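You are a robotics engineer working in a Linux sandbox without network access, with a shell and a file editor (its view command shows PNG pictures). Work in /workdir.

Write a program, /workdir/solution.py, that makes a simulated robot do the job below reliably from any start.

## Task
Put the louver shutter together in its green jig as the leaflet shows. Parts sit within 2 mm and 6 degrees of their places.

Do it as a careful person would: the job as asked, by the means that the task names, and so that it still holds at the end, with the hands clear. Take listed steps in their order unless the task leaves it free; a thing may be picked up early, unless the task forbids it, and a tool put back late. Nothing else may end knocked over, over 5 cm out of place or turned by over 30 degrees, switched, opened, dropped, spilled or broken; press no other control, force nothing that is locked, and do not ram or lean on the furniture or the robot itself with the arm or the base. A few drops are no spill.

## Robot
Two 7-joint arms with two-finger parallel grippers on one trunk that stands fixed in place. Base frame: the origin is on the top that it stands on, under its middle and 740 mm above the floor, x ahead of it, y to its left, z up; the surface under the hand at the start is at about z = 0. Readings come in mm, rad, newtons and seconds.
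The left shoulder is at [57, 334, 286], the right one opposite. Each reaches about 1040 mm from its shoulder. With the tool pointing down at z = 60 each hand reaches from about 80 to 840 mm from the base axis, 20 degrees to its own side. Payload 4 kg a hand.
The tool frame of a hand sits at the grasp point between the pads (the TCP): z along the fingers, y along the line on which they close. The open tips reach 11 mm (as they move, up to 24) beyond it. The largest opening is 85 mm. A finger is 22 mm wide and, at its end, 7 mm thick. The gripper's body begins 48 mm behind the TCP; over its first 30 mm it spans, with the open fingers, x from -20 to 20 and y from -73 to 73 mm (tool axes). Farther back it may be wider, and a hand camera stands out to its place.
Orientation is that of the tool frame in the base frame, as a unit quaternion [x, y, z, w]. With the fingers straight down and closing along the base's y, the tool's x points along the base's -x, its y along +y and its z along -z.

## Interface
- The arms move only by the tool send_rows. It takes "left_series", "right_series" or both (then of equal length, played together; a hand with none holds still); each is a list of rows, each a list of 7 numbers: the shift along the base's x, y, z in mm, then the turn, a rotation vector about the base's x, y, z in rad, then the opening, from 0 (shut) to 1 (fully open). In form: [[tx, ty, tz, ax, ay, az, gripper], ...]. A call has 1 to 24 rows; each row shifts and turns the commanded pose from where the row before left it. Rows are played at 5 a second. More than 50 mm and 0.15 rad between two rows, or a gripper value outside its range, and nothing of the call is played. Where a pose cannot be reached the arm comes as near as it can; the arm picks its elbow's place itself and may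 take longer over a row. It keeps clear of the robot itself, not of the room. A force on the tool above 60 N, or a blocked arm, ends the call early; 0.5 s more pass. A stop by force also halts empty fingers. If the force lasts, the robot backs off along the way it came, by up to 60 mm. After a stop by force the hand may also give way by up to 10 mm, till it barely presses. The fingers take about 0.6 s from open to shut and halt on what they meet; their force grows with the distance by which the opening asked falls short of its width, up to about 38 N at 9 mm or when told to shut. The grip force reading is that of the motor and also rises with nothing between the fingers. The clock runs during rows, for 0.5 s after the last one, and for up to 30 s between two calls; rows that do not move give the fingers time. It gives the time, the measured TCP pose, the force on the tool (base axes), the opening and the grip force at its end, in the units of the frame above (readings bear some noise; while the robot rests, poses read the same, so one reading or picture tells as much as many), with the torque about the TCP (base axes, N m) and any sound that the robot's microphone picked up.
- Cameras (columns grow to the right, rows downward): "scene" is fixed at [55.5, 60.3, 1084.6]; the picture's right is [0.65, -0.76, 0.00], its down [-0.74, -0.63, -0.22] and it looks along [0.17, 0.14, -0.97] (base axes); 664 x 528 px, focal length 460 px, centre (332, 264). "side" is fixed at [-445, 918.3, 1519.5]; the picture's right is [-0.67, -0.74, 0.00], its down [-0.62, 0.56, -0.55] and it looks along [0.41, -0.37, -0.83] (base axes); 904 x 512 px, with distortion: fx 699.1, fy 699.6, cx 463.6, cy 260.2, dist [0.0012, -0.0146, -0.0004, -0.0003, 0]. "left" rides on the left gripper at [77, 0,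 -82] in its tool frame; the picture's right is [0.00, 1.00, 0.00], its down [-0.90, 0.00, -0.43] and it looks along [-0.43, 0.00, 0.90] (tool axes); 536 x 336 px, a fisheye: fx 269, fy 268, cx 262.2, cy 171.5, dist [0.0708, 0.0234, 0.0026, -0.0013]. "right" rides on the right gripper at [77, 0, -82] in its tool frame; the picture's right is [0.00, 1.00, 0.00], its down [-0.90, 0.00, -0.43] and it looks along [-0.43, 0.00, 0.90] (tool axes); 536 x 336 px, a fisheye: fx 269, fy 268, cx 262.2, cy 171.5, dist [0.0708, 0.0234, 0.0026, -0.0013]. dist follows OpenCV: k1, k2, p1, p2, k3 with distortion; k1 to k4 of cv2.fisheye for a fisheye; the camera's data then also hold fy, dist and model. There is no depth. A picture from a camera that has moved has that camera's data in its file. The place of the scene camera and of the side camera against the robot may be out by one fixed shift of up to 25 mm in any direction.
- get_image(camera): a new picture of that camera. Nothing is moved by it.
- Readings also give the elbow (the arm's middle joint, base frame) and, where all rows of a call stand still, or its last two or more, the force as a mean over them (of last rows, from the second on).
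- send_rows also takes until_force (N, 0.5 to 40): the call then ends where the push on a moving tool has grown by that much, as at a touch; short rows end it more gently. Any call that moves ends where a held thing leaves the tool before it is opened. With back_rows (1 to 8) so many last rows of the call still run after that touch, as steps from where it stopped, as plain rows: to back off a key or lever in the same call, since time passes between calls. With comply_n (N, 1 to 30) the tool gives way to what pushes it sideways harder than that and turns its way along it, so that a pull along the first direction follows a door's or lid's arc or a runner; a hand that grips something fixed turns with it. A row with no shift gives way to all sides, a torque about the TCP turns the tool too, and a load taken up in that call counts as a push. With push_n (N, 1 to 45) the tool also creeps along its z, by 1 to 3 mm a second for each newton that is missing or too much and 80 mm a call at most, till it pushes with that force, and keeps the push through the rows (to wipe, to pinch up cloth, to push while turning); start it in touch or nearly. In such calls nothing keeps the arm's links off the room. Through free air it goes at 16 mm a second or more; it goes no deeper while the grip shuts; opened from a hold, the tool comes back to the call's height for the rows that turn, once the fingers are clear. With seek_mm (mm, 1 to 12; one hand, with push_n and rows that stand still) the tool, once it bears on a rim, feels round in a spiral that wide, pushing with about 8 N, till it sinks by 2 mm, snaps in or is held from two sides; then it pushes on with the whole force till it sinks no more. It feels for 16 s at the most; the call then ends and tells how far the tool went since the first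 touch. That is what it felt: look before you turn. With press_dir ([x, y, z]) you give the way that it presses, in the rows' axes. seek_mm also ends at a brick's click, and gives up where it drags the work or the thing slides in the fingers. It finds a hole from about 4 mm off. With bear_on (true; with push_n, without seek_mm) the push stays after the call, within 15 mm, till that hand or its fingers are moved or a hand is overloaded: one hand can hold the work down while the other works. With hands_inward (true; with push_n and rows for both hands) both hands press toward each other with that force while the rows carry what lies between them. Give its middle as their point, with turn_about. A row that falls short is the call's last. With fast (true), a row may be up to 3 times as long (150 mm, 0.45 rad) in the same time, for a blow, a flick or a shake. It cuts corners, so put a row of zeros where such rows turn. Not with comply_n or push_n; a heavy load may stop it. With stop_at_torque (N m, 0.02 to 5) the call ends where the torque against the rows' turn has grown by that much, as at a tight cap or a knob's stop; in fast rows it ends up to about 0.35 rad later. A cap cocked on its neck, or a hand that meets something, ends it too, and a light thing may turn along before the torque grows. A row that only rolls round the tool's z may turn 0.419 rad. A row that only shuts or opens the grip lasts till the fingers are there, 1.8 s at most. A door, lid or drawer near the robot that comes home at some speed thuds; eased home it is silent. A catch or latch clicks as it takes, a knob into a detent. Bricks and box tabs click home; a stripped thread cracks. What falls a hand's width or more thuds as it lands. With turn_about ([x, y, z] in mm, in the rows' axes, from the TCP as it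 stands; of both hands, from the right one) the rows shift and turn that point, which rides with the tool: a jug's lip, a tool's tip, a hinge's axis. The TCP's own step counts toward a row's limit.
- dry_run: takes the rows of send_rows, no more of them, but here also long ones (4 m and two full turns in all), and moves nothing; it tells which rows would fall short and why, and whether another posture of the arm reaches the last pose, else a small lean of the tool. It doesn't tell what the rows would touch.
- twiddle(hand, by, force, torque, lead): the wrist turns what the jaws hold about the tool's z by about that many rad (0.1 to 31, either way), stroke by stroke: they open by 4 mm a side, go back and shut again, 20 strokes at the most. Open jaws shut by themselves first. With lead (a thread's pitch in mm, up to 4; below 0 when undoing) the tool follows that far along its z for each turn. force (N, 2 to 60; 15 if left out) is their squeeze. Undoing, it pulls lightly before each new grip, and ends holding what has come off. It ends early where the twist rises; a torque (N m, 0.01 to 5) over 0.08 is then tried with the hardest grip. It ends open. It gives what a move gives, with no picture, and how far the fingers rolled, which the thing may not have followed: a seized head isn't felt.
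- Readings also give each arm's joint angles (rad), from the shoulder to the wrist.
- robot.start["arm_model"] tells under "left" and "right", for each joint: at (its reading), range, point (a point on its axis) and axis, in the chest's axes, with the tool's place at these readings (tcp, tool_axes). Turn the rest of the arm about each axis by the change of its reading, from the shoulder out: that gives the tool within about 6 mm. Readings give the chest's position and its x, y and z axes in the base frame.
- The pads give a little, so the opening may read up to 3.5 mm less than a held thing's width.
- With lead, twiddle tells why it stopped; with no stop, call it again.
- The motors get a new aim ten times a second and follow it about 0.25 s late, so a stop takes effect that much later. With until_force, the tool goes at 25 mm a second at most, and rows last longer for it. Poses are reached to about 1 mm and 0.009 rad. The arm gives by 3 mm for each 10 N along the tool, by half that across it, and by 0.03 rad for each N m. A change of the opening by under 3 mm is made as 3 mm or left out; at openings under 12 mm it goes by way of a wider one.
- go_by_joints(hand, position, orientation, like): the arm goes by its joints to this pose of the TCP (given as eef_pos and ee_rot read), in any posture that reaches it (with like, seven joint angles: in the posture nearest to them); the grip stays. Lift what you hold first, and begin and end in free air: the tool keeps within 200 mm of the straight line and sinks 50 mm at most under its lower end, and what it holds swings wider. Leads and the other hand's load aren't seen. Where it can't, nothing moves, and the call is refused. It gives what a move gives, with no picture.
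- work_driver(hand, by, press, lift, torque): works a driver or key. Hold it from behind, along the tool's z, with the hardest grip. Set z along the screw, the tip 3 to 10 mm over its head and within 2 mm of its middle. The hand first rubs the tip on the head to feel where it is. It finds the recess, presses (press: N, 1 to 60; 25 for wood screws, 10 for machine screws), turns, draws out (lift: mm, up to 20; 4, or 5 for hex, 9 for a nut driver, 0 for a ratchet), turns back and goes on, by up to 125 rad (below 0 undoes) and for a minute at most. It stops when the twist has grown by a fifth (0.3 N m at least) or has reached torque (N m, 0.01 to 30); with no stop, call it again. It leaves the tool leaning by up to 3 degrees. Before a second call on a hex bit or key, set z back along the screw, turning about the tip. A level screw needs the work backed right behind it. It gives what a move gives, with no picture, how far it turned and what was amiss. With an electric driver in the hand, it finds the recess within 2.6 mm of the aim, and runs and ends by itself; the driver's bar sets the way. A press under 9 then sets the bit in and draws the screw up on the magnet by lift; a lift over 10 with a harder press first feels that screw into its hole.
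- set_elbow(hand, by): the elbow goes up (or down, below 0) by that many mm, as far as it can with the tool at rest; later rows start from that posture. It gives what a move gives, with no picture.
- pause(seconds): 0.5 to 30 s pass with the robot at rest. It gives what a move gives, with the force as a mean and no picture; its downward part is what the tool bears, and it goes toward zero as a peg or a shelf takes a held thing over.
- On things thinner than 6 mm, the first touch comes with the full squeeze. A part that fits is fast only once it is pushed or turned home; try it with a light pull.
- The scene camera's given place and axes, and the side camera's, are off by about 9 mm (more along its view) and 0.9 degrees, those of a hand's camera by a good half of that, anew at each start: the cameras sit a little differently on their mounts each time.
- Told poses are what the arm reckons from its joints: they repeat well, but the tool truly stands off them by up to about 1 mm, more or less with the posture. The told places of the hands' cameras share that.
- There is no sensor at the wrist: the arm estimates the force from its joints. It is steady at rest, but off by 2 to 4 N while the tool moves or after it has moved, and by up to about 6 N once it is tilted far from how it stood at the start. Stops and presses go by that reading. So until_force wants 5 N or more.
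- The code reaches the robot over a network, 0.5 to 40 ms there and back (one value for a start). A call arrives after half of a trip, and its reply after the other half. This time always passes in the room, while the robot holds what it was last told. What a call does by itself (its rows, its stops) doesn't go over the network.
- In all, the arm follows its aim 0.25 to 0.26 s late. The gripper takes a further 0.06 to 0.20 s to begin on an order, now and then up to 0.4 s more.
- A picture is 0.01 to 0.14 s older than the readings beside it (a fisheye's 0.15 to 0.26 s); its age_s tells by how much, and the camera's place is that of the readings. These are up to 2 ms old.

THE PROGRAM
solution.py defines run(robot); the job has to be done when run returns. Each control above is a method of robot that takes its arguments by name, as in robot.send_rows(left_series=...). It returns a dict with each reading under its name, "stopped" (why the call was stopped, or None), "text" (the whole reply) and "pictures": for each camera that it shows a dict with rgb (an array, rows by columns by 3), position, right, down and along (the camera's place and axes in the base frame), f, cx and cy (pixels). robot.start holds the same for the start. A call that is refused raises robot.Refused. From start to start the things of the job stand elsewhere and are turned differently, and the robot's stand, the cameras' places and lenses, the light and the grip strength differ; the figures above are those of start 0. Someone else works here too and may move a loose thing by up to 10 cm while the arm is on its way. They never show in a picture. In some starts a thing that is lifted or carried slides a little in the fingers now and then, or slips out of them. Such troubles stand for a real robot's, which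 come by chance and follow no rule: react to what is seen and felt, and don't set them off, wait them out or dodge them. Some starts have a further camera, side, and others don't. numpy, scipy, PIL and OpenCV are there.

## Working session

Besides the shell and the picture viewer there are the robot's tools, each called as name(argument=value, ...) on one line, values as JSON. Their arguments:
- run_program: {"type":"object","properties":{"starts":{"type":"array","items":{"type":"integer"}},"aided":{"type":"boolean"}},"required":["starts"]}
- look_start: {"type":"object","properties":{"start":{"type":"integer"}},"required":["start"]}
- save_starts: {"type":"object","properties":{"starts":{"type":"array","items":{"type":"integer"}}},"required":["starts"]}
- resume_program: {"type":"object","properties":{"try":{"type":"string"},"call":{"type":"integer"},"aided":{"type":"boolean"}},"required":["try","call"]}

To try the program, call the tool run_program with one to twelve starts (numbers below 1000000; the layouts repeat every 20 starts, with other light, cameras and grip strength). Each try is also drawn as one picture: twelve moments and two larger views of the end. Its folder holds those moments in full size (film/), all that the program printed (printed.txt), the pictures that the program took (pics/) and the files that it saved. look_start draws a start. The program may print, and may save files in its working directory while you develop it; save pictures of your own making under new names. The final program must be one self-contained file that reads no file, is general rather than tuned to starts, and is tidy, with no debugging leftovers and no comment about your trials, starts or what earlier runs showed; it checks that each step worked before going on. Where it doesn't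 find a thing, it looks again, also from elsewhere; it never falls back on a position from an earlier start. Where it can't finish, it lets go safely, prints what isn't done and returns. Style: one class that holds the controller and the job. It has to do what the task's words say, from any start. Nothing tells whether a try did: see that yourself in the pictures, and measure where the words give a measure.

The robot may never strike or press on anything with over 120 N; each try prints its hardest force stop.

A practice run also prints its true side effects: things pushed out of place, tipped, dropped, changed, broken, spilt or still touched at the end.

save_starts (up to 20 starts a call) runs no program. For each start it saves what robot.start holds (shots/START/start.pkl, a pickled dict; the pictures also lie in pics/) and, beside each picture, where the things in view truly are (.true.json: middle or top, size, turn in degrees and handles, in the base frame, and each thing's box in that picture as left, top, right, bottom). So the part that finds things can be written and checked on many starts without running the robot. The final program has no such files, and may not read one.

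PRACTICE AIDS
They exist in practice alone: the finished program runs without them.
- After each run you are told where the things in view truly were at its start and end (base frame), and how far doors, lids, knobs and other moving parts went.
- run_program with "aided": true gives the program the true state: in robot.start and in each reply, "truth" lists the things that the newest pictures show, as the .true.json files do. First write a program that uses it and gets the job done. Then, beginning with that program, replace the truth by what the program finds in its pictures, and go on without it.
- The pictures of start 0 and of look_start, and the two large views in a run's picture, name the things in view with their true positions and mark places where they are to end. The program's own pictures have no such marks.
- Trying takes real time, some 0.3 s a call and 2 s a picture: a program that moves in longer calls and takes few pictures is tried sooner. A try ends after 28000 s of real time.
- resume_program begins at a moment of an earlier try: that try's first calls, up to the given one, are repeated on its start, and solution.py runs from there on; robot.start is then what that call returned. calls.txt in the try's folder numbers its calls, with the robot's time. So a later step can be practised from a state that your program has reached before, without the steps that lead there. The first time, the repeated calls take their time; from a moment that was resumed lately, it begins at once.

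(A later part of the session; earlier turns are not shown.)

```bash
cd /workdir; sed -n 1,420p src/e_class.py
```

```text
# ---------------------------------------------------------------- the controller and the job

TABLE_AREA = ((0, 780), (-660, 800))
SURVEY_HEIGHT = 320.0
SURVEY_STATIONS = ((480, 140, 250), (310, 10, 175), (480, 320, 120), (520, 470, 190), (360, 620, 260))
SWEEP_CHANGES = ((0, 0, 0), (-30, 60, -35), (20, -70, 35))
LOOK_HEIGHT = 56.0
SPOTS_COMPARED = 40
DETOUR_COST = 12.0
HANDOVER_COST = 14.0
RETRY_COST = 1.5
CRAMPED_COST = 10.0
HANDS_APART = 6.0
PEG_FORCE = 7.0
PRESS_FORCE = 32.0
PUSH_LENGTHS = (16, 30, 55, 80, 110)
ATTEMPTS = 8
USUAL_JOINTS = [0.0, 0.3, 0.0, 1.5, 0.0, 1.4]
MAX_ROWS = 24
FRAME_KINDS = ("hinge stile", "plain stile", "rail")


class ShutterAssembly:
    """Builds the shutter; a step that cannot be done raises RuntimeError."""

    def __init__(self, robot):
        self.robot = robot
        self.reading = robot.start
        self.opening = {hand: FULL_OPENING for hand in HANDS}
        self.mount = {hand: Record(pose=np.eye(4), table=None) for hand in HANDS}
        self.held = {hand: None for hand in HANDS}
        self.active = None
        self.sweeps = 0
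        self.tried = []
        self.focus = None
        self.losses = {}
        self.jig = None
        self.fixtures = []
        self.loose = []
        self.places = leaflet_places()

    def seated(self):
        return [place.item for place in self.places if place.item]

    def things(self):
        return self.fixtures + self.seated() + self.loose

    # ------------------------------------------------------------ moving

    def tool(self, hand):
        pose = shift(*self.reading[hand + "_eef_pos"])
        pose[:3, :3] = Rotation.from_quat(self.reading[hand + "_ee_rot"]).as_matrix()
        return pose

    def rows(self, hand, poses):
        share = self.opening[hand] / FULL_OPENING
        return [[*offset(a, b).tolist(), share] for a, b in zip([self.tool(hand)] + poses, poses)]

    def follow(self, hand, poses, **options):
        """Play the poses; tells whether the tool arrived without a stop."""
        rows = self.rows(hand, poses)
        for first in range(0, len(rows), MAX_ROWS):
            series = rows[first:first + MAX_ROWS]
            self.reading = self.robot.send_rows(**{hand + "_series": series}, **options)
            if self.held[hand]:
                self.focus = self.tool(hand)[:3, 3]
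            distance, angle = gap(self.tool(hand), poses[first + len(series) - 1])
            if self.reading["stopped"] or distance > 8 or angle > 4:
                return False
        return True

    def arm_bodies(self, hand):
        tool, elbow = self.tool(hand), np.array(self.reading[hand + "_elbow"])
        return [(tool, gripper_boxes(self.reading[hand + "_width"])), limb(shoulder(hand), elbow, 55),
                limb(elbow, transform(tool, -WRIST_TO_TCP * Z), 50)]

    def furniture(self, but=()):
        """All that stands still, except for some things."""
        room = bodies([item for item in self.things() if all(item is not own for own in but)])
        return room + [(UPRIGHT, np.r_[TRUNK, TABLE])]

    def obstacles(self, hand):
        """What this hand and its load have to keep clear of."""
        load = self.held[other(hand)]
        carried = [(self.tool(other(hand)) @ load.grip, SHAPES[load.kind].boxes)] if load else []
        return solids(self.furniture() + self.arm_bodies(other(hand)) + carried)

    def route(self, hand, goal):
        """A free path to the goal, as low and as direct as arm and room allow; None without one."""
        start, scene, load = self.tool(hand), self.obstacles(hand), self.held[hand]
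        points, stride = gripper_skin(self.opening[hand]), 24.0 if load else 35.0
        if load:
            points = np.r_[points, transform(load.grip, skin(SHAPES[load.kind].boxes, 9))]
        ends = [(end, clearance(transform(end, points), scene) - 2) for end in (start, goal)]
        now = posture(hand, start)

        def free(pose, wanted):
            margin = min(wanted, *(room + wanted / 140 * np.hypot(*(pose - end)[:2, 3]) for end, room in ends))
            return clearance(transform(pose, points), scene, 15) > margin

        def leg(first, last, wanted):
            yaw = heading(first, last)
            for turn in (yaw, yaw - np.copysign(360, yaw)):
                path = blend(first, last, turn, stride)
                arm = posture(hand, [first] + path)
                if np.abs(np.diff(arm.roll)).max() < 180:
                    within_reach = (np.abs(arm.roll).max() < max(ROLL_LIMIT + 8, abs(now.roll[0]) + 3)
                                    and arm.strain.max() < max(1, now.strain[0]) + 0.1)
                    return path if within_reach and all(free(pose, wanted) for pose in path[::-4] + path) else None
            return None

        groups = waypoints(start, goal, points)
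        for wanted in (14, 4):
            path = find_way(hand, start, goal, groups, functools.partial(leg, wanted=wanted))
            if path:
                return path
        return None

    def travel(self, hand, goal):
        """Take the tool to the goal; where the arm cannot go on, it comes back the same way."""
        start, path = self.tool(hand), self.route(hand, goal)
        if path is None:
            raise RuntimeError(f"the {hand} hand has no free way to {goal[:3, 3].round()}")
        if not self.follow(hand, path):
            reason = self.reading["stopped"]
            if not reason:
                reached = np.argmin([sum(gap(self.tool(hand), pose)) for pose in path])
                back = [*path[:reached][::-1], start]
                self.follow(hand, blend(self.tool(hand), back[0]) + back[1:])
            raise RuntimeError(f"the {hand} hand did not get through: {reason or 'out of reach'}")
        droop = posture(hand, goal).elbow[0] - self.reading[hand + "_elbow"][2]
        if droop > 10:
            self.reading = self.robot.set_elbow(hand=hand, by=float(droop))
            print('  elbow', round(droop), np.degrees(self.reading[hand + '_joint angles']).round(), offset(goal, self.tool(hand)).round(2))  #dbg

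    def rise(self, hand, height):
        """Take the tool straight up, and the arm out of a posture that leans backward or winds the wrist too far."""
        self.slide(hand, max(height - self.tool(hand)[2, 3], 0) * Z, 25.0)
        joints = np.degrees(self.reading[hand + "_joint angles"])
        wrist, backward = SIDE[hand] * joints[6], joints[1] < 0
        roll = wrist + wrap(posture(hand, self.tool(hand)).roll[0] - wrist)
        eased = np.clip(roll, -EASY_ROLL, EASY_ROLL)
        if backward or abs(roll) > ROLL_LIMIT + 8:
            self.slide(hand, max(SURVEY_HEIGHT - self.tool(hand)[2, 3], 0) * Z, 25.0)
            self.follow(hand, blend(self.tool(hand), self.tool(hand) @ spin(Z, eased - roll)))
            print('  unwound', round(roll), np.degrees(self.reading[hand + '_joint angles']).round())  #dbg
        if backward:
            self.reading = self.robot.go_by_joints(hand=hand, position=list(self.reading[hand + "_eef_pos"]),
                                                   orientation=list(self.reading[hand + "_ee_rot"]),
                                                   like=USUAL_JOINTS + [float(np.radians(SIDE[hand] * eased))])
            print('  unflipped', np.degrees(self.reading[hand + '_joint angles']).round())  #dbg

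    def park(self, hand):
        rest = shift(200, 720 * SIDE[hand], SURVEY_HEIGHT) @ spin(Z, 240 * SIDE[hand]) @ DOWN
        if gap(self.tool(hand), rest)[0] > 120:
            self.travel(hand, rest)

    def take_over(self, hand):
        """Clear the room for this hand."""
        self.park(other(hand))
        self.active = hand

    # ------------------------------------------------------------ looking

    def picture(self, hand):
        """A view from the hand's camera, once the arm is at rest."""
        self.reading = self.robot.pause(seconds=0.5)
        picture = self.robot.get_image(camera=hand)["pictures"][hand]
        own = gripper_boxes(self.reading[hand + "_width"])[:-BOXES_BEHIND_CAMERA]
        screens = [(self.tool(hand), own), (np.eye(4), TRUNK)] + self.arm_bodies(other(hand))
        screens += bodies([item for item in self.fixtures if item.kind == "leaflet"])
        return make_view(picture, self.mount[hand], screens)

    def pictures_from(self, hand, poses):
        """A picture from each of the tool poses that the hand can get to."""
        views = []
        for pose in poses:
            if effort(hand, pose) < np.inf:
                self.take_over(hand)
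                try:
                    self.travel(hand, pose)
                    views.append(self.picture(hand))
                except RuntimeError as trouble:
                    print(f"One look less: {trouble}")
                    self.rise(hand, 100)
        return views

    def sweep(self):
        """Pictures of the whole table from both hands, each time from somewhat other places."""
        dx, dy, turn = SWEEP_CHANGES[self.sweeps % len(SWEEP_CHANGES)]
        self.sweeps += 1
        return [view for hand in HANDS for view in self.pictures_from(
            hand, [shift(x + dx, (y + dy) * SIDE[hand], SURVEY_HEIGHT) @ spin(Z, (yaw + turn) * SIDE[hand]) @ DOWN
                   for x, y, yaw in SURVEY_STATIONS])]

    def look_round(self, hand, centre):
        """Close pictures of a point on the table from three sides."""
        home = np.degrees(np.arctan2(*(shoulder(hand) - centre)[1::-1]))
        poses = []
        for turn, height in ((-110, 200), (0, 150), (110, 200)):
            choices = [shift(*centre[:2], height) @ spin(Z, home) @ spin(Y, lean) @ spin(Z, turn) @ DOWN
                       for lean in (0, -15, 15, -30, 30)]
            poses += [pose for pose in choices if effort(hand, pose) < 4][:1]
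        return self.pictures_from(hand, poses)

    def calibrate(self, views, reaches):
        """Fit the jig together with the true places of the cameras on the hands."""
        unknowns = [resting(self.jig, 20)] + [unknown(mount, 10, 1) for mount in self.mount.values()]
        for kind, stage in zip(("jig plate", "jig"), reaches):
            self.jig.kind = kind
            fit(views, [self.jig], self.things(), unknowns, stage)
            unknowns += [unknown(view.drift, 0.4, 0.06) for view in views]
            for view in views:
                mask_screens(view)

    def survey(self):
        """Find the jig, calibrate on it, and find all else on the table."""
        if self.jig: return  #dbg
        for hand in HANDS:
            self.rise(hand, SURVEY_HEIGHT)
        views = []
        for _ in SWEEP_CHANGES:
            views += self.sweep()
            for mount in self.mount.values():
                mount.table = table_colour([view for view in views if view.mount is mount])
            self.jig = find_jig(views, TABLE_AREA)
            if self.jig:
                break
        else:
            raise RuntimeError("the jig is not to be seen")
        self.calibrate(views, [(14, 9, 6), (4,)])
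        leaflet = find_leaflet(views, self.jig)
        self.fixtures = [self.jig, leaflet, thing("wall", shift(leaflet.pose[0, 3]))]
        for view in views:
            view.screens += bodies([leaflet])
            view.drift.pose = np.eye(4)
        for hand in HANDS[::-1]:
            views += self.look_round(hand, self.jig.pose[:3, 3])
        self.calibrate(views, [(10, 6, 4), (4, 3, 2, 2)])
        print('jig', pv(self.jig.pose), 'leaflet', pv(leaflet.pose), round(leaflet.evidence, 2), [pv(m.pose) for m in self.mount.values()])  #dbg
        self.take_stock(views, TABLE_AREA)
        if self.missing():
            self.take_stock(views + self.sweep(), TABLE_AREA)

    def missing(self):
        """The kinds of the parts that are still needed but have no known place, one for each."""
        needed = Counter(place.kind for place in self.places if not place.item)
        return needed - Counter(item.kind for item in self.loose + [*filter(None, self.held.values())])

    def take_stock(self, views, area, least=0.6):
        """Forget the loose parts that are gone from their places, and look for the missing ones."""
        for item in list(self.loose):
            near = [view for view in nearest_views(views, item) if shown(view, item) > 0.7]
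            if len(near) > 1:
                fit(near, [item], self.things(), [resting(item, 1.5)], (3, 2))
                if evidence(near, item, self.things()) < 0.5:
                    print('  gone', item.kind, pv(item.pose), round(evidence(near, item, self.things()), 2))  #dbg
                    self.loose = [loose for loose in self.loose if loose is not item]
        unseen = {"rack", "peg block"} - {item.kind for item in self.fixtures}
        for item in recognise(views, area, FIXTURES, unseen | {"full " + kind for kind in unseen}, self.things()):
            if item.kind == "full rack":
                item.kind = "rack"
                self.loose += [thing("slat", item.pose @ place) for place in RACK_PLACES]
            self.fixtures.append(item)
        found = recognise(views, area, LOOSE_PARTS, self.missing(), self.things(), least)
        for item in sorted(found, key=lambda item: -item.evidence):
            print('  found', item.kind, pv(item.pose), round(item.evidence, 2), item.kind in self.missing())  #dbg
            if item.kind in self.missing():
                self.loose.append(item)

    def adopt_stray(self, views, area, place):
        """Look for a part that lies anyhow, and again from close by; one in an empty place counts as seated."""
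        goal, entry = matching_pose(place, self.jig), PARTS[place.kind].entry
        slope = np.degrees(entry / np.linalg.norm(long_axis(place.kind))) / 2
        hints = [goal @ shift(z=rise * entry) @ spin(Y, tilt * slope)
                 for rise, tilt in ((0, 0), (0.3, 0), (0.6, 0), (1, 0), (0.5, 1), (0.5, -1))]
        hints += [rack.pose @ slot for rack in self.fixtures for slot in RACK_PLACES
                  if (rack.kind, place.kind) == ("rack", "slat")]
        item = find_stray(views, place.kind, area, self.things(), hints)
        if item:
            centre = item.pose[:3, 3]
            views += self.look_round(self.active, centre) or self.look_round(other(self.active), centre)
            area = around(centre, long_axis(item.kind).max() + 50)
            item = find_stray(views, place.kind, area, self.things(), [item.pose])
        if not item:
            return False
        print('  adopted', self.robot.true(item))  #dbg
        for empty in self.places:
            if empty.kind == item.kind and not empty.item:
                aside, height = misfit(item, item.pose, matching_pose(empty, self.jig))
                if aside < 3 and height < (7.5 if item.kind == "peg" else 3) and not self.off_centre(item, empty):
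                    empty.item = item
                    if item.kind == "peg":
                        self.confirm(self.active, empty)
                    return True
        item.stray = True
        self.loose.append(item)
        return True

    def search(self, place):
        """Take stock where the work was last, and of the whole table if a part for the place is missing after that."""
        centre, views, self.opening = self.focus, [], dict.fromkeys(HANDS, FULL_OPENING)
        for hand, area in ((self.active, around(centre)), (other(self.active), around(centre)), (None, TABLE_AREA)):
            views += self.look_round(hand, centre) if hand else self.sweep()
            if len(views) > 1:
                self.take_stock(views, area, 0.72)
                while self.missing()[place.kind] and self.adopt_stray(views, area, place):
                    pass
                if not self.missing()[place.kind]:
                    return
        self.losses[place.kind] = centre

    def measure(self, view, item, guesses, spread):
        """Fit a part and the frame in the jig to one view; tells how well the part is confirmed.

        A rail lies loose till it is pegged, so the one under a peg is looked for farther afield.
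        """
        best_fit(view, spread, self.things(), guesses, (10, 6, 3))
        frame = [bar for bar in self.seated() if bar.kind in FRAME_KINDS and bar is not item]
        for bar in frame:
            if (item.kind, bar.kind) == ("peg", "rail") and gap(bar.pose, item.pose)[0] < PEG_Y:
                play = unknown(bar, (1, 3, 0.05), (0.01, 0.01, 1), bar.pose)
                best_fit(view, play, self.things(), [bar.pose @ shift(y=y) for y in (0, -2.5, 2.5, -5, 5)], (4, 2))
        unknowns = [spread, unknown(view.drift, 0.5, 0.08)]
        unknowns += [unknown(bar, (0.4, 0.4, 0.05), (0.01, 0.01, 0.2)) for bar in frame]
        fit([view], [item, self.jig] + frame, self.things(), unknowns, (3, 2))
        return evidence([view], item, self.things())

    # ------------------------------------------------------------ planning a grip

    def choice(self, hand, grip, cost):
        """A hand with a grip; what has been tried for the present place costs more."""
        wear = sum(RETRY_COST * (1 + (earlier.grip is grip)) for earlier in self.tried if earlier.hand == hand)
        return Record(hand=hand, grip=grip, cost=cost + grip.cost + wear)

    def endings(self, place):
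        """Each hand with each grip that can seat a part in the place, the cheapest first."""
        kind, goal = PARTS[place.kind], matching_pose(place, self.jig)
        scene = solids(self.furniture([item for item in self.loose if item.stray]))
        endings = []
        for hand, grip in itertools.product(HANDS, kind.grips):
            stance = grip.seats and best_stance(hand, goal @ kind.alike @ grip.tool, grip.width, scene, kind.shortfalls)
            if stance:
                endings.append(self.choice(hand, grip, stance.cost))
        return sorted(endings, key=lambda ending: ending.cost)

    def any_grips(self, kind, cost):
        return sorted((self.choice(hand, grip, cost) for grip in PARTS[kind].grips for hand in HANDS),
                      key=lambda choice: choice.cost)

    def picks(self, item, choices, bound=WORST_PLAN, improving=True):
        """Plans to pick the item up with one of the hands and grips, which come cheapest first."""
        scene, plans = solids(self.furniture([item])), []
        for choice in choices:
            cost = choice.cost + 0.3 * (choice.hand != self.active)
            if choice.cost >= bound:
                break
            tools = item.pose @ PARTS[item.kind].alike @ choice.grip.tool
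            stance = best_stance(choice.hand, tools, choice.grip.width, scene, bound=bound - cost)
            if stance:
                plans.append(Record(item=item, hand=choice.hand, grip=choice.grip, stance=stance,
                                    cost=cost + stance.cost, meeting=None))
                bound = plans[-1].cost if improving else bound
        return sorted(plans, key=lambda plan: plan.cost)

    def meeting(self, item, stances):
        """The best pose in the air for a part that both hands hold, and its cost."""
        poses = meeting_poses(*(stances[hand].tool for hand in HANDS))
        costs = sum(effort(hand, poses @ stances[hand].tool) for hand in HANDS) + 0.01 * poses[:, 2, 3]
        scene, shell = solids(self.furniture([item])), skin(SHAPES[item.kind].boxes, 20)
        points = np.concatenate([shell] + [transform(s.tool, gripper_skin(s.opening + 20)) for s in stances.values()])
        best, bound = None, WORST_PLAN
        for n in np.argsort(costs):
            if costs[n] >= bound:
                break
            beneath = transform(poses[n], shell) * [1, 1, 0] + 40 * Z
            cost = costs[n] + 0.15 * (40 - clearance(beneath, scene, 40))
            if cost < bound and clearance(transform(poses[n], points), scene) > 20:
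                best, bound = poses[n], cost
        return best, bound

    def plan_handover(self, item, endings, bound):
        """The best way to pick the item up with one hand and pass it to the other; None without one."""
        takers = endings + [choice for choice in self.any_grips(item.kind, DETOUR_COST) if choice.grip.seats]
        givers = [choice for choice in self.any_grips(item.kind, 0) if choice.grip.cost < MAKESHIFT_COST]
        pairs = [(plan.cost + taker.cost + HANDOVER_COST, plan, taker)
                 for plan in self.picks(item, givers, bound, improving=False)
                 for taker in takers if taker.hand != plan.hand]
        best, trials = None, 0
        for cost, plan, taker in sorted(pairs, key=lambda pair: pair[0])[:1500]:
            if cost + 3 > bound or trials > 40:
                break
            giver = stance_at(inverse(item.pose) @ plan.stance.tool, plan.stance.width)
            tools = PARTS[item.kind].alike @ taker.grip.tool
            for tool in tools[np.abs(np.abs(tools[:, :3, 1] @ giver.tool[:3, 1]) - 0.5) > 0.49]:
                stances = {plan.hand: giver, taker.hand: stance_at(tool, taker.grip.width)}
                if hands_gap(*stances.values()) > HANDS_APART:
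                    pose, extra = self.meeting(item, stances)
                    trials += 1
                    if pose is not None and cost + extra < bound:
                        bound = cost + extra
                        best = Record(**{**vars(plan), "cost": bound, "meeting": Record(pose=pose, stances=stances)})
        return best

    def best_plan(self, items, endings):
        """How to take up one of the items, the first rather than the later ones; None if there is no way.

        Best is one grip for the whole way, then a new grip from the table or in the air, and last just
        to get the part into the open.
        """
        choices = self.any_grips(items[0].kind, DETOUR_COST)
        useful = sorted(endings + [choice for choice in choices if choice.grip.seats], key=lambda choice: choice.cost)
        best, bound = None, WORST_PLAN
        for rank, item in enumerate(items):
            for plan in self.picks(item, useful, bound - rank)[:1]:
                best, bound = plan, plan.cost + rank
        for item in items:
            best = self.plan_handover(item, endings, best.cost if best else WORST_PLAN) or best
```

```bash
cd /workdir; sed -n 420,860p src/e_class.py
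```

```text
            best = self.plan_handover(item, endings, best.cost if best else WORST_PLAN) or best
        for item in items:
            best = best or next(iter(self.picks(item, choices)), None)
        return best

    def plan(self, place):
        """A plan for a part that has gone astray, or else for a near one; a cornered part is pushed free first."""
        goal, endings = matching_pose(place, self.jig), self.endings(place)
        items = [item for item in self.loose if item.kind == place.kind]
        if not items:
            self.focus = self.losses.pop(place.kind, goal[:3, 3])
            raise RuntimeError(f"no {place.kind} is to be seen")
        items.sort(key=lambda item: gap(item.pose, goal)[0])
        for group in filter(None, ([item for item in items if item.stray], items)):
            best = self.best_plan(group, endings)
            if not best or best.item.stray and best.stance.cost + len(self.tried) > CRAMPED_COST:
                for push in itertools.chain.from_iterable(map(self.pushes, group)):
                    self.push_free(push)
                    raise RuntimeError(f"the {place.kind} had to be pushed free")
            if best:
                return best
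        raise RuntimeError(f"there is no way to take hold of the {place.kind}")

    def ways_out(self, item):
        """Straight shifts that take a cornered part to where it can be gripped, the best first."""
        points, room = transform(item.pose, outline(item.kind)) + 2 * Z, solids(self.furniture([item]))
        least, ways = min(clearance(points, room), 0) - 1, []
        for length, angle in itertools.product(PUSH_LENGTHS, range(0, 360, 15)):
            step = length * (self.jig.pose @ spin(Z, angle))[:3, 0] * [1, 1, 0]
            if clearance(swept(points, step), room) > least:
                plans = self.picks(thing(item.kind, moved(item.pose, step)), self.any_grips(item.kind, 0), 8)
                ways += [(plan.cost + length / 25, step) for plan in plans[:1]]
        return [step for _, step in sorted(ways, key=lambda way: way[0])]

    def pushes(self, item):
        """Ways for the shut fingers to shift a cornered part.

        They drag a part by its top. A peg is better pushed from behind, since from above it only rolls a short way.
        """
        fingers, own, room = gripper_skin(0.0), solids(bodies([item])), solids(self.furniture([item]))
        foot = np.r_[item.pose[:2, 3], transform(item.pose, outline(item.kind))[:, 2].min() + 2.5 + fingertip(0)]
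        steps, rolls = self.ways_out(item), item.kind == "peg"
        strokes = [(foot, step, False) for step in steps if rolls]
        strokes += [(foot - rolls * step / 2, (1 + rolls) * step, True) for step in steps
                    if not rolls or np.linalg.norm(step) < 20]
        for (start, stroke, on_top), hand, yaw in itertools.product(strokes, HANDS, (90, -90, 0, 180)):
            facing = spin(Z, np.degrees(np.arctan2(stroke[1], stroke[0])) + yaw - 90 * on_top) @ DOWN
            outward, distance = (Z, 0) if on_top else (-unit(stroke), 3)
            tools = (shift(*start + n * outward) @ facing for n in itertools.count(3))
            tool = next(tool for tool in tools if clearance(transform(tool, fingers), own) > distance)
            reached = [moved(tool, share * stroke + rise * Z) for share in (0, 1) for rise in (0, 70)]
            if effort(hand, reached).max() < np.inf and clearance(swept(transform(tool, fingers), stroke), room) > 1.5:
                yield Record(item=item, hand=hand, tool=tool, stroke=stroke, on_top=on_top)

    def free_spots(self, item, near):
        """Poses with room round the part, among the things on the table or in the empty jig; the nearest first."""
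        table = Delaunay([known.pose[:2, 3] for known in self.things() if known.kind != "wall"])
        grounds = [shift(*point) for point in itertools.product(range(200, 560, 45), range(-540, 660, 45))
                   if table.find_simplex(point) >= 0]
        if item.kind in FRAME_KINDS:
            grounds += [self.jig.pose @ shift(x, y, JIG_PAD) for x in (-25, 25) for y in (-50, 0, 50)]
        grounds.sort(key=lambda ground: np.hypot(ground[0, 3] - 380, ground[1, 3] - near[1]))
        scene = solids(bodies([known for known in self.things() if known is not item]) + [(UPRIGHT, TRUNK)])
        points = skin(SHAPES[item.kind].boxes, 15)
        for ground, yaw, rest in itertools.product(grounds, range(0, 360, 30), PARTS[item.kind].rests):
            pose = ground @ spin(Z, yaw) @ rest
            if clearance(transform(pose, points) + 20 * Z, scene) > 19:
                yield pose

    # ------------------------------------------------------------ handling a part

    def set_opening(self, hand, opening):
        self.opening[hand] = opening
        self.follow(hand, [self.tool(hand)] * 3)

    def trim(self, hand, goal):
        """Bring the tool as near to a close goal as the steps of the arm's aim allow."""
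        for _ in range(4):
            miss = offset(self.tool(hand), goal) / AIM_STEP
            step = np.trunc(miss + 0.43 * np.sign(miss)) * AIM_STEP
            if not step.any():
                break
            end = moved(self.tool(hand), step[:3], step[3:])
            if not self.follow(hand, blend(self.tool(hand), end, stride=15) + [end]):
                raise RuntimeError(f"the {hand} hand fell short: {self.reading['stopped']}")

    def slide(self, hand, step, stride=14.0, **options):
        """Shift the tool along a straight line; tells whether it got all the way."""
        tool = self.tool(hand)
        return self.follow(hand, blend(tool, moved(tool, step), stride=stride), **options)

    def holds(self, hand, width):
        return max(width - 4.5, 1.2) < self.reading[hand + "_width"] < width + 2

    def grasp(self, hand, item, stance, reach, spread):
        """Look at the part from that far short of the stance, then go in and shut the fingers on it."""
        grip = inverse(item.pose) @ stance.tool
        self.opening[hand] = min(stance.opening + 20, FULL_OPENING)
        self.travel(hand, moved(stance.tool, reach * stance.way))
        self.loose = [loose for loose in self.loose if loose is not item]
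        view = self.picture(hand)
        fit([view], [item], self.things(), [spread], (10, 6, 3, 2))
        print('  look', round(evidence([view], item, self.things()), 2), pv(item.pose), 'moved', offset(spread.prior, item.pose)[:3].round(1), self.robot.true(item))  #dbg
        if evidence([view], item, self.things()) < 0.42:
            raise RuntimeError(f"the {item.kind} is not where it was")
        goal = item.pose @ grip
        self.opening[hand] = stance.opening
        self.trim(hand, moved(goal, reach * stance.way))
        self.slide(hand, (goal - self.tool(hand))[:3, 3] @ stance.way * stance.way, 5.0, until_force=10)
        if gap(self.tool(hand), goal)[0] < 3.5:
            self.set_opening(hand, 0.0)
            print('  gripped', self.reading[hand + '_width'], self.reading[hand + '_grip_force'], self.reading[hand + '_ft_force'], pv(inverse(goal) @ self.tool(hand)))  #dbg
            if self.holds(hand, stance.width):
                item.grip, item.width = inverse(grip), stance.width
                self.held = {hand: item, other(hand): None}
                return
            self.set_opening(hand, stance.opening)
        self.slide(hand, reach * stance.way)
        raise RuntimeError(f"the fingers did not get the {item.kind}")

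    def shifted_lengthwise(self, hand):
        """Whether the bar that was just gripped has been moved since the last look."""
        item, view = self.held[hand], self.picture(hand)
        item.pose = self.tool(hand) @ item.grip
        fit([view], [item], self.things(), [unknown(item, (2, 2, 1), 1)], (8, 4, 2))
        print('  cross', item.kind, round(cross_evidence(view, item, self.things()), 2), self.robot.true(item))  #dbg
        return cross_evidence(view, item, self.things()) < 0.45

    def pick(self, hand, item, stance):
        """Take hold of a part and lift it over the table's clutter."""
        lowest = transform(stance.tool, gripper_skin(stance.opening))[:, 2].min()
        reach = max(LOOK_HEIGHT - lowest, 30) / stance.way[2]
        spread = unknown(item, (3, 3, 0.5), (0.7, 0.7, 3)) if item.stray else resting(item, 3)
        self.focus = item.pose[:3, 3]
        self.take_over(hand)
        self.grasp(hand, item, stance, reach, spread)
        if item.kind != "peg" and len(self.tried) < ATTEMPTS / 2 and self.shifted_lengthwise(hand):
            self.set_opening(hand, stance.opening)
            self.held[hand] = None
            self.slide(hand, reach * stance.way)
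            raise RuntimeError(f"the {item.kind} was moved as the hand came down")
        if not self.slide(hand, (reach + 5) * stance.way):
            raise RuntimeError(f"the {item.kind} did not come up: {self.reading['stopped']}")

    def push_free(self, push):
        """Shift a part that no grip can take into the open, where it has to be found anew."""
        hand = push.hand
        print('  push', hand, pv(push.tool), push.stroke, push.on_top)  #dbg
        self.focus = push.item.pose[:3, 3]
        self.take_over(hand)
        self.opening[hand] = 0.0
        self.travel(hand, moved(push.tool, 60 * Z))
        self.trim(hand, moved(push.tool, 60 * Z))
        self.loose = [loose for loose in self.loose if loose is not push.item]
        arrived = self.slide(hand, -60 * Z, 5.0, until_force=8)
        if push.on_top:
            self.slide(hand, push.stroke, 3.0, push_n=7, until_force=20)
        elif arrived:
            self.slide(hand, push.stroke, 4.0, until_force=12)
        self.slide(hand, 60 * Z)

    def hand_over(self, giver, meeting):
        """Pass the load to the other hand in the air."""
        item, taker = self.held[giver], other(giver)
        self.travel(giver, meeting.pose @ meeting.stances[giver].tool)
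        self.measure_load(giver)
        item.pose = self.tool(giver) @ item.grip
        stance = meeting.stances[taker]
        self.grasp(taker, item, stance_at(item.pose @ stance.tool, stance.width), 40, unknown(item, 1.5, 1))
        self.set_opening(giver, meeting.stances[giver].opening)
        self.slide(giver, -60 * self.tool(giver)[:3, 2])
        self.take_over(taker)

    def put_down(self, hand, stance):
        """Lower the load till it touches, and leave it there."""
        item = self.held[hand]
        self.slide(hand, min(stance.tool[2, 3] + 20 - self.tool(hand)[2, 3], 0) * Z, 5.0, until_force=8)
        self.slide(hand, (stance.tool[2, 3] - 1.5 - self.tool(hand)[2, 3]) * Z, 2.0, until_force=8)
        self.set_opening(hand, stance.opening)
        item.pose, item.stray, self.held[hand] = stance.tool @ item.grip, False, None
        self.loose.append(item)
        self.slide(hand, 50 * Z)

    def put_aside(self, hand, place):
        """Put the load on the free spot from which it can best go on to the place."""
        item, tool, scene = self.held[hand], self.tool(hand), solids(self.furniture())
        middle, endings, choices = (tool + self.jig.pose @ place.pose)[:3, 3] / 2, self.endings(place), []
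        for spot in self.free_spots(item, middle):
            stance = best_stance(hand, spot @ PARTS[item.kind].alike @ inverse(item.grip), item.width, scene, bound=12)
            if stance:
                onward = [plan.cost for plan in self.picks(thing(item.kind, spot), endings)]
                choices.append((stance.cost + min(onward, default=WORST_PLAN), stance))
            if len(choices) == SPOTS_COMPARED:
                break
        for _, stance in sorted(choices, key=lambda choice: choice[0]):
            if self.route(hand, moved(stance.tool, 45 * Z)):
                print('  aside', pv(stance.tool @ item.grip), round(_, 1), len(choices))  #dbg
                self.travel(hand, moved(stance.tool, 45 * Z))
                return self.put_down(hand, stance)
        lowest = transform(tool @ item.grip, outline(item.kind))[:, 2].min()
        self.put_down(hand, stance_at(moved(tool, -lowest * Z), item.width))

    def measure_load(self, hand):
        """Find how the part sits in the fingers, in which it may have slid or swung; tells by what angle it has."""
        item, view, tool = self.held[hand], self.picture(hand), self.tool(hand)
        if not self.holds(hand, item.width):
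            raise RuntimeError(f"the {item.kind} slipped out of the hand")
        pads, before, wanted = tool @ shift(z=fingertip(item.width) - 6), tool @ item.grip, 0.33
        play = np.array((1, 0.5, 2.5) if item.kind == "peg" else (2, 1, 3))
        for scale, swing in ((1, 8), (1, 48), (2.5, 8)):
            item.pose = before
            spread = unknown(item, play * (scale, 1, scale), (1, 0.4 * swing, 1), pads)
            guesses = [pads @ shift(x * scale, 0, z * scale) @ spin(Y, angle) @ inverse(pads) @ before
                       for x, z in ((0, 0), (0, 4), (4, 0), (-4, 0)) for angle in range(-swing, swing + 1, 4)]
            seen = self.measure(view, item, guesses, spread)
            print('  in hand', round(seen, 2), pv(inverse(before) @ item.pose), self.reading[hand + '_width'], self.robot.true(item))  #dbg
            if seen - surprise(spread) > wanted:
                item.grip, wanted = inverse(tool) @ item.pose, seen - surprise(spread) + 0.03
            if seen > 0.6:
                break
        return gap(before, tool @ item.grip)[1]

    def insert(self, hand, goal, grip, stages, force=12):
        """Lower the load toward the goal in stages; tells whether it got through them.

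        A stage shifts the load along the goal's x and y, turns it about y and z, and lowers it to a height.
        """
        def height():
            return (inverse(goal) @ self.tool(hand) @ grip)[2, 3]

        for x, y, tilt, yaw, low in stages:
            self.trim(hand, goal @ shift(x, y, height()) @ spin(Z, yaw) @ spin(Y, tilt) @ inverse(grip))
            before = pv(inverse(goal) @ self.tool(hand) @ grip)  #dbg
            self.slide(hand, (low - height()) * goal[:3, 2], 1.3, until_force=force)
            print('  insert', before, '->', pv(inverse(goal) @ self.tool(hand) @ grip), self.reading[hand + '_ft_force'])  #dbg
            if height() > max(low, 0) + 3.5:
                return False
        return True

    def insert_bar(self, hand, place, turn, low, end, nudge):
        """Lead a bar into its place with that end first, and look whether it followed the fingers."""
        item, kind, goal = self.held[hand], PARTS[place.kind], matching_pose(place, self.jig)
        stages = [(x * end + nudge, y, tilt * end, yaw * end, height) for x, y, tilt, yaw, height in kind.stages]
        if not self.insert(hand, goal, item.grip @ inverse(turn), stages + [(0, 0, 0, 0, low or -1.5)]):
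            return False
        self.measure_load(hand)
        return misfit(item, self.tool(hand) @ item.grip, goal)[1] < (low + kind.entry) / 2

    def askew(self, place):
        """Whether the rail at a peg's place has crept so far out that the holes do not meet."""
        if place.kind != "peg":
            return False
        in_stile, in_rail = (matching_pose(place, self.jig, [joint]) for joint in place.joints)
        print('  askew', (inverse(in_stile) @ in_rail)[:2, 3].round(1))  #dbg
        return abs((inverse(in_stile) @ in_rail)[1, 3]) > 1.8 + 0.3 * len(self.tried)

    def square(self, place):
        """Pinch a seated rail back into its place."""
        place.item.pose = matching_pose(place, self.jig)
        for plan in self.picks(place.item, self.endings(place))[:1]:
            hand, opening, reach = plan.hand, plan.stance.opening + 4, 40 * plan.stance.way
            print('  square', hand, pv(inverse(place.item.pose) @ plan.stance.tool), opening)  #dbg
            self.take_over(hand)
            self.opening[hand] = opening
            self.travel(hand, moved(plan.stance.tool, reach))
            self.trim(hand, moved(plan.stance.tool, reach))
            if self.slide(hand, -reach, 5.0, until_force=10):
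                self.trim(hand, plan.stance.tool)
                self.set_opening(hand, 0.0)
                self.set_opening(hand, opening)
            self.slide(hand, reach)

    def insert_peg(self, hand, place, turn, low, nudge):
        """Lead a peg into the rail's hole and then, drawing the rail along, into the stile's."""
        grip, step = self.held[hand].grip @ inverse(turn), nudge * unit(self.tool(hand)[:3, 0] * [1, 1, 0])
        in_stile, in_rail = (moved(matching_pose(place, self.jig, [joint]), step) for joint in place.joints)
        return (self.insert(hand, in_rail, grip, PARTS["peg"].stages, PEG_FORCE)
                and self.insert(hand, in_stile, grip, [(0, 0, 0, 0, low)], PEG_FORCE))

    def seat(self, hand, place):
        """Put the load into its place and let it go; tells False if the grip or the place is not fit for that."""
        item, kind, goal = self.held[hand], PARTS[place.kind], matching_pose(place, self.jig)
        tools = goal @ kind.alike @ inverse(item.grip)
        tools = tools[tools[:, :3, 2] @ goal[:3, 2] < -0.7]
        stance = best_stance(hand, tools, item.width, solids(self.furniture()), kind.shortfalls)
        if not stance:
            return False
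        way, low, turn = goal[:3, 2], stance.shortfall, inverse(goal) @ stance.tool @ item.grip
        aside = 11 * (item.kind == "peg") * stance.tool[:3, 1]
        hover = moved(stance.tool, (kind.entry + kind.hover) * way + aside)
        if not self.route(hand, hover):
            return False
        self.travel(hand, hover)
        watched = np.sign((inverse(goal) @ stance.tool @ CAMERA)[0, 3])
        for end, nudge in ((watched, 0), (-watched, 0), (watched, 1.2), (-watched, -1.2)):
            if self.measure_load(hand) > 10 or self.askew(place):
                return False
            if (self.insert_peg(hand, place, turn, low, nudge) if item.kind == "peg"
                    else self.insert_bar(hand, place, turn, low, end, nudge)):
                break
            self.slide(hand, (hover - self.tool(hand))[:3, 3] @ way * way)
            self.slide(hand, aside)
        else:
            raise RuntimeError("it does not go in")
        goal = matching_pose(place, self.jig)
        if not low:
            error = (goal + self.jig.pose @ place.pose) / 2 - self.tool(hand) @ item.grip
            self.trim(hand, moved(self.tool(hand), error[:3, 3] * [1, 1, 0]))
            print('  centred', error[:2, 3].round(1), ((goal + self.jig.pose @ place.pose) / 2 - self.tool(hand) @ item.grip)[:2, 3].round(1), (goal - self.jig.pose @ place.pose)[:2, 3].round(1), self.reading[hand + '_ft_force'])  #dbg
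        self.set_opening(hand, stance.opening)
        item.pose, item.stray = goal @ turn, False
        self.held[hand], place.item = None, item
        self.slide(hand, (45 - low) * way)
        return True

    def station_over(self, hand, height):
        """A pose of the tool at that height over where it is, as upright as arm and room allow."""
        tool, scene = moved(self.tool(hand), (height - self.tool(hand)[2, 3]) * Z), self.obstacles(hand)
        for pose in (upright(tool, share) for share in (1, 0.75, 0.5, 0.25)):
            if effort(hand, pose) < np.inf and clearance(transform(pose, gripper_skin(self.opening[hand])), scene) > 6:
                return pose
        return tool

    def inspect(self, hand, place):
        """Look at a seated part; tells how far it is to the side of its place and over it."""
        item, goal = place.item, matching_pose(place, self.jig)
        self.travel(hand, self.station_over(hand, 100))
        item.pose = moved(item.pose, goal[:3, 3] - item.pose[:3, 3])
        guesses = [moved(item.pose, rise * goal[:3, 2]) for rise in np.arange(0, PARTS[place.kind].entry, 2.5)]
        seen = self.measure(self.picture(hand), item, guesses, unknown(item, (1, 1, 8), (1, 1, 1), goal))
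        print('  confirm', round(seen, 2), pv(inverse(self.jig.pose @ place.pose) @ nearest_alike(item, self.jig.pose @ place.pose)), np.round(misfit(item, item.pose, goal), 1), self.robot.true(item))  #dbg
        return misfit(item, item.pose, goal) if seen > 0.45 else (np.inf, np.inf)

    def press(self, hand, place, height):
        """Push home with the shut fingers a part that stands that high; tells how high it is felt to end."""
        goal, half = matching_pose(place, self.jig), SHAPES[place.kind].boxes[:, 1].max(0)
        top = transform(goal, (half[2] + height / 2) * Z)
        top[2] = goal[2, 3] + np.abs(goal[2, :3]) @ half
        tool = self.station_over(hand, 100)
        tips = transform(tool, gripper_skin(0.0))
        tool = moved(tool, top - tips[tips[:, 2] < tips[:, 2].min() + 1].mean(0))
        self.opening[hand] = 0.0
        self.travel(hand, moved(tool, (height + 8) * Z))
        self.trim(hand, moved(tool, (height + 8) * Z))
        self.slide(hand, -(height + 8 + 10) * Z, 1.5, until_force=PRESS_FORCE)
        felt = self.tool(hand)[2, 3] - tool[2, 3]
        print('  press', round(felt, 1), self.reading[hand + '_ft_force'], self.robot.true(place.item))  #dbg
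        self.slide(hand, 30 * Z)
        return felt

    def off_centre(self, item, place):
        """Whether the part's middle is too far from its place in the jig."""
        return np.hypot(*(item.pose - self.jig.pose @ place.pose)[:2, 3]) > PARTS[place.kind].leeway

    def confirm(self, hand, place):
        """Make sure that a part which was let go is home; pegs are a push fit."""
        if place.kind == "peg":
            aside, height = 0, abs(self.press(hand, place, FRAME_HEIGHT / 2 - PEG_FOOT))
        else:
            aside, height = self.inspect(hand, place)
            if aside < 4 and 3 < height < PARTS[place.kind].entry - 4:
                height = 2 * abs(self.press(hand, place, height))
                aside, seen = self.inspect(hand, place)
                height = min(height, seen)
        if aside > 4 or height > 3 or self.off_centre(place.item, place):
            place.item = None
            raise RuntimeError("it is not in its place")

    # ------------------------------------------------------------ the job

    def bring(self, place):
        """Take a part to the place, with a new grip on the way if no one grip serves at both ends."""
        for _ in range(4):
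            if self.askew(place):
                self.square(place.joints[1][0])
            t0 = _time.process_time()  #dbg
            plan = self.plan(place)
            print(place.name, 'call', self.robot.n, plan.hand, 'cost %.1f %.1f' % (plan.cost, plan.stance.cost), 'grip', pv(inverse(plan.item.pose) @ plan.stance.tool), plan.stance.opening, 'MEET ' + pv(plan.meeting.pose) + pv(plan.meeting.stances[other(plan.hand)].tool) if plan.meeting else '', 'cpu %.1f' % (_time.process_time() - t0))  #dbg
            self.tried.append(plan)
            self.pick(plan.hand, plan.item, plan.stance)
            if plan.meeting:
                self.hand_over(plan.hand, plan.meeting)
            if self.seat(self.active, place):
                return self.confirm(self.active, place)
            self.measure_load(self.active)
            self.put_aside(self.active, place)
        raise RuntimeError("there is no way to bring it")

    def free_hands(self, place):
        """Put down what is held, and lift the hands clear of the work."""
        for hand, item in self.held.items():
            if item:
                self.set_opening(hand, 0.0)
                if not self.holds(hand, item.width):
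                    self.held[hand] = None
        for hand in sorted(HANDS, key=lambda hand: bool(self.held[hand])):
            if self.held[hand]:
                self.take_over(hand)
            self.rise(hand, 100)
            if self.held[hand]:
                self.measure_load(hand)
                self.put_aside(hand, place)

    def fill(self, place):
        """Get a part into the place; after a mishap, take stock where it happened and try again."""
        self.tried, self.focus = [], matching_pose(place, self.jig)[:3, 3]
        for attempt in range(ATTEMPTS):
            try:
                if attempt:
                    self.free_hands(place)
                    self.search(place)
                return None if place.item else self.bring(place)
            except (RuntimeError, self.robot.Refused) as trouble:
                print(f"{place.name}: {trouble}")
                self.robot.mishap(self)  #dbg
        raise RuntimeError(f"{place.name} could not be put in")

    def run(self):
        """Fill the places in the leaflet's order, take the hands away and tell how it went."""
        place = self.places[0]
        try:
            self.survey()
            for place in self.places:
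                if place.item: continue  #dbg
                self.robot.checkpoint(self)  #dbg
                self.fill(place)
        except (RuntimeError, self.robot.Refused) as trouble:
            print(f"Giving up: {trouble}.")
        try:
            self.free_hands(place)
            for hand in HANDS:
                self.park(hand)
        except (RuntimeError, self.robot.Refused) as trouble:
            print(f"The hands are not parked: {trouble}.")
        empty = [place.name for place in self.places if not place.item]
        print("Not done: " + ", ".join(empty) if empty else "The shutter is together.")
```

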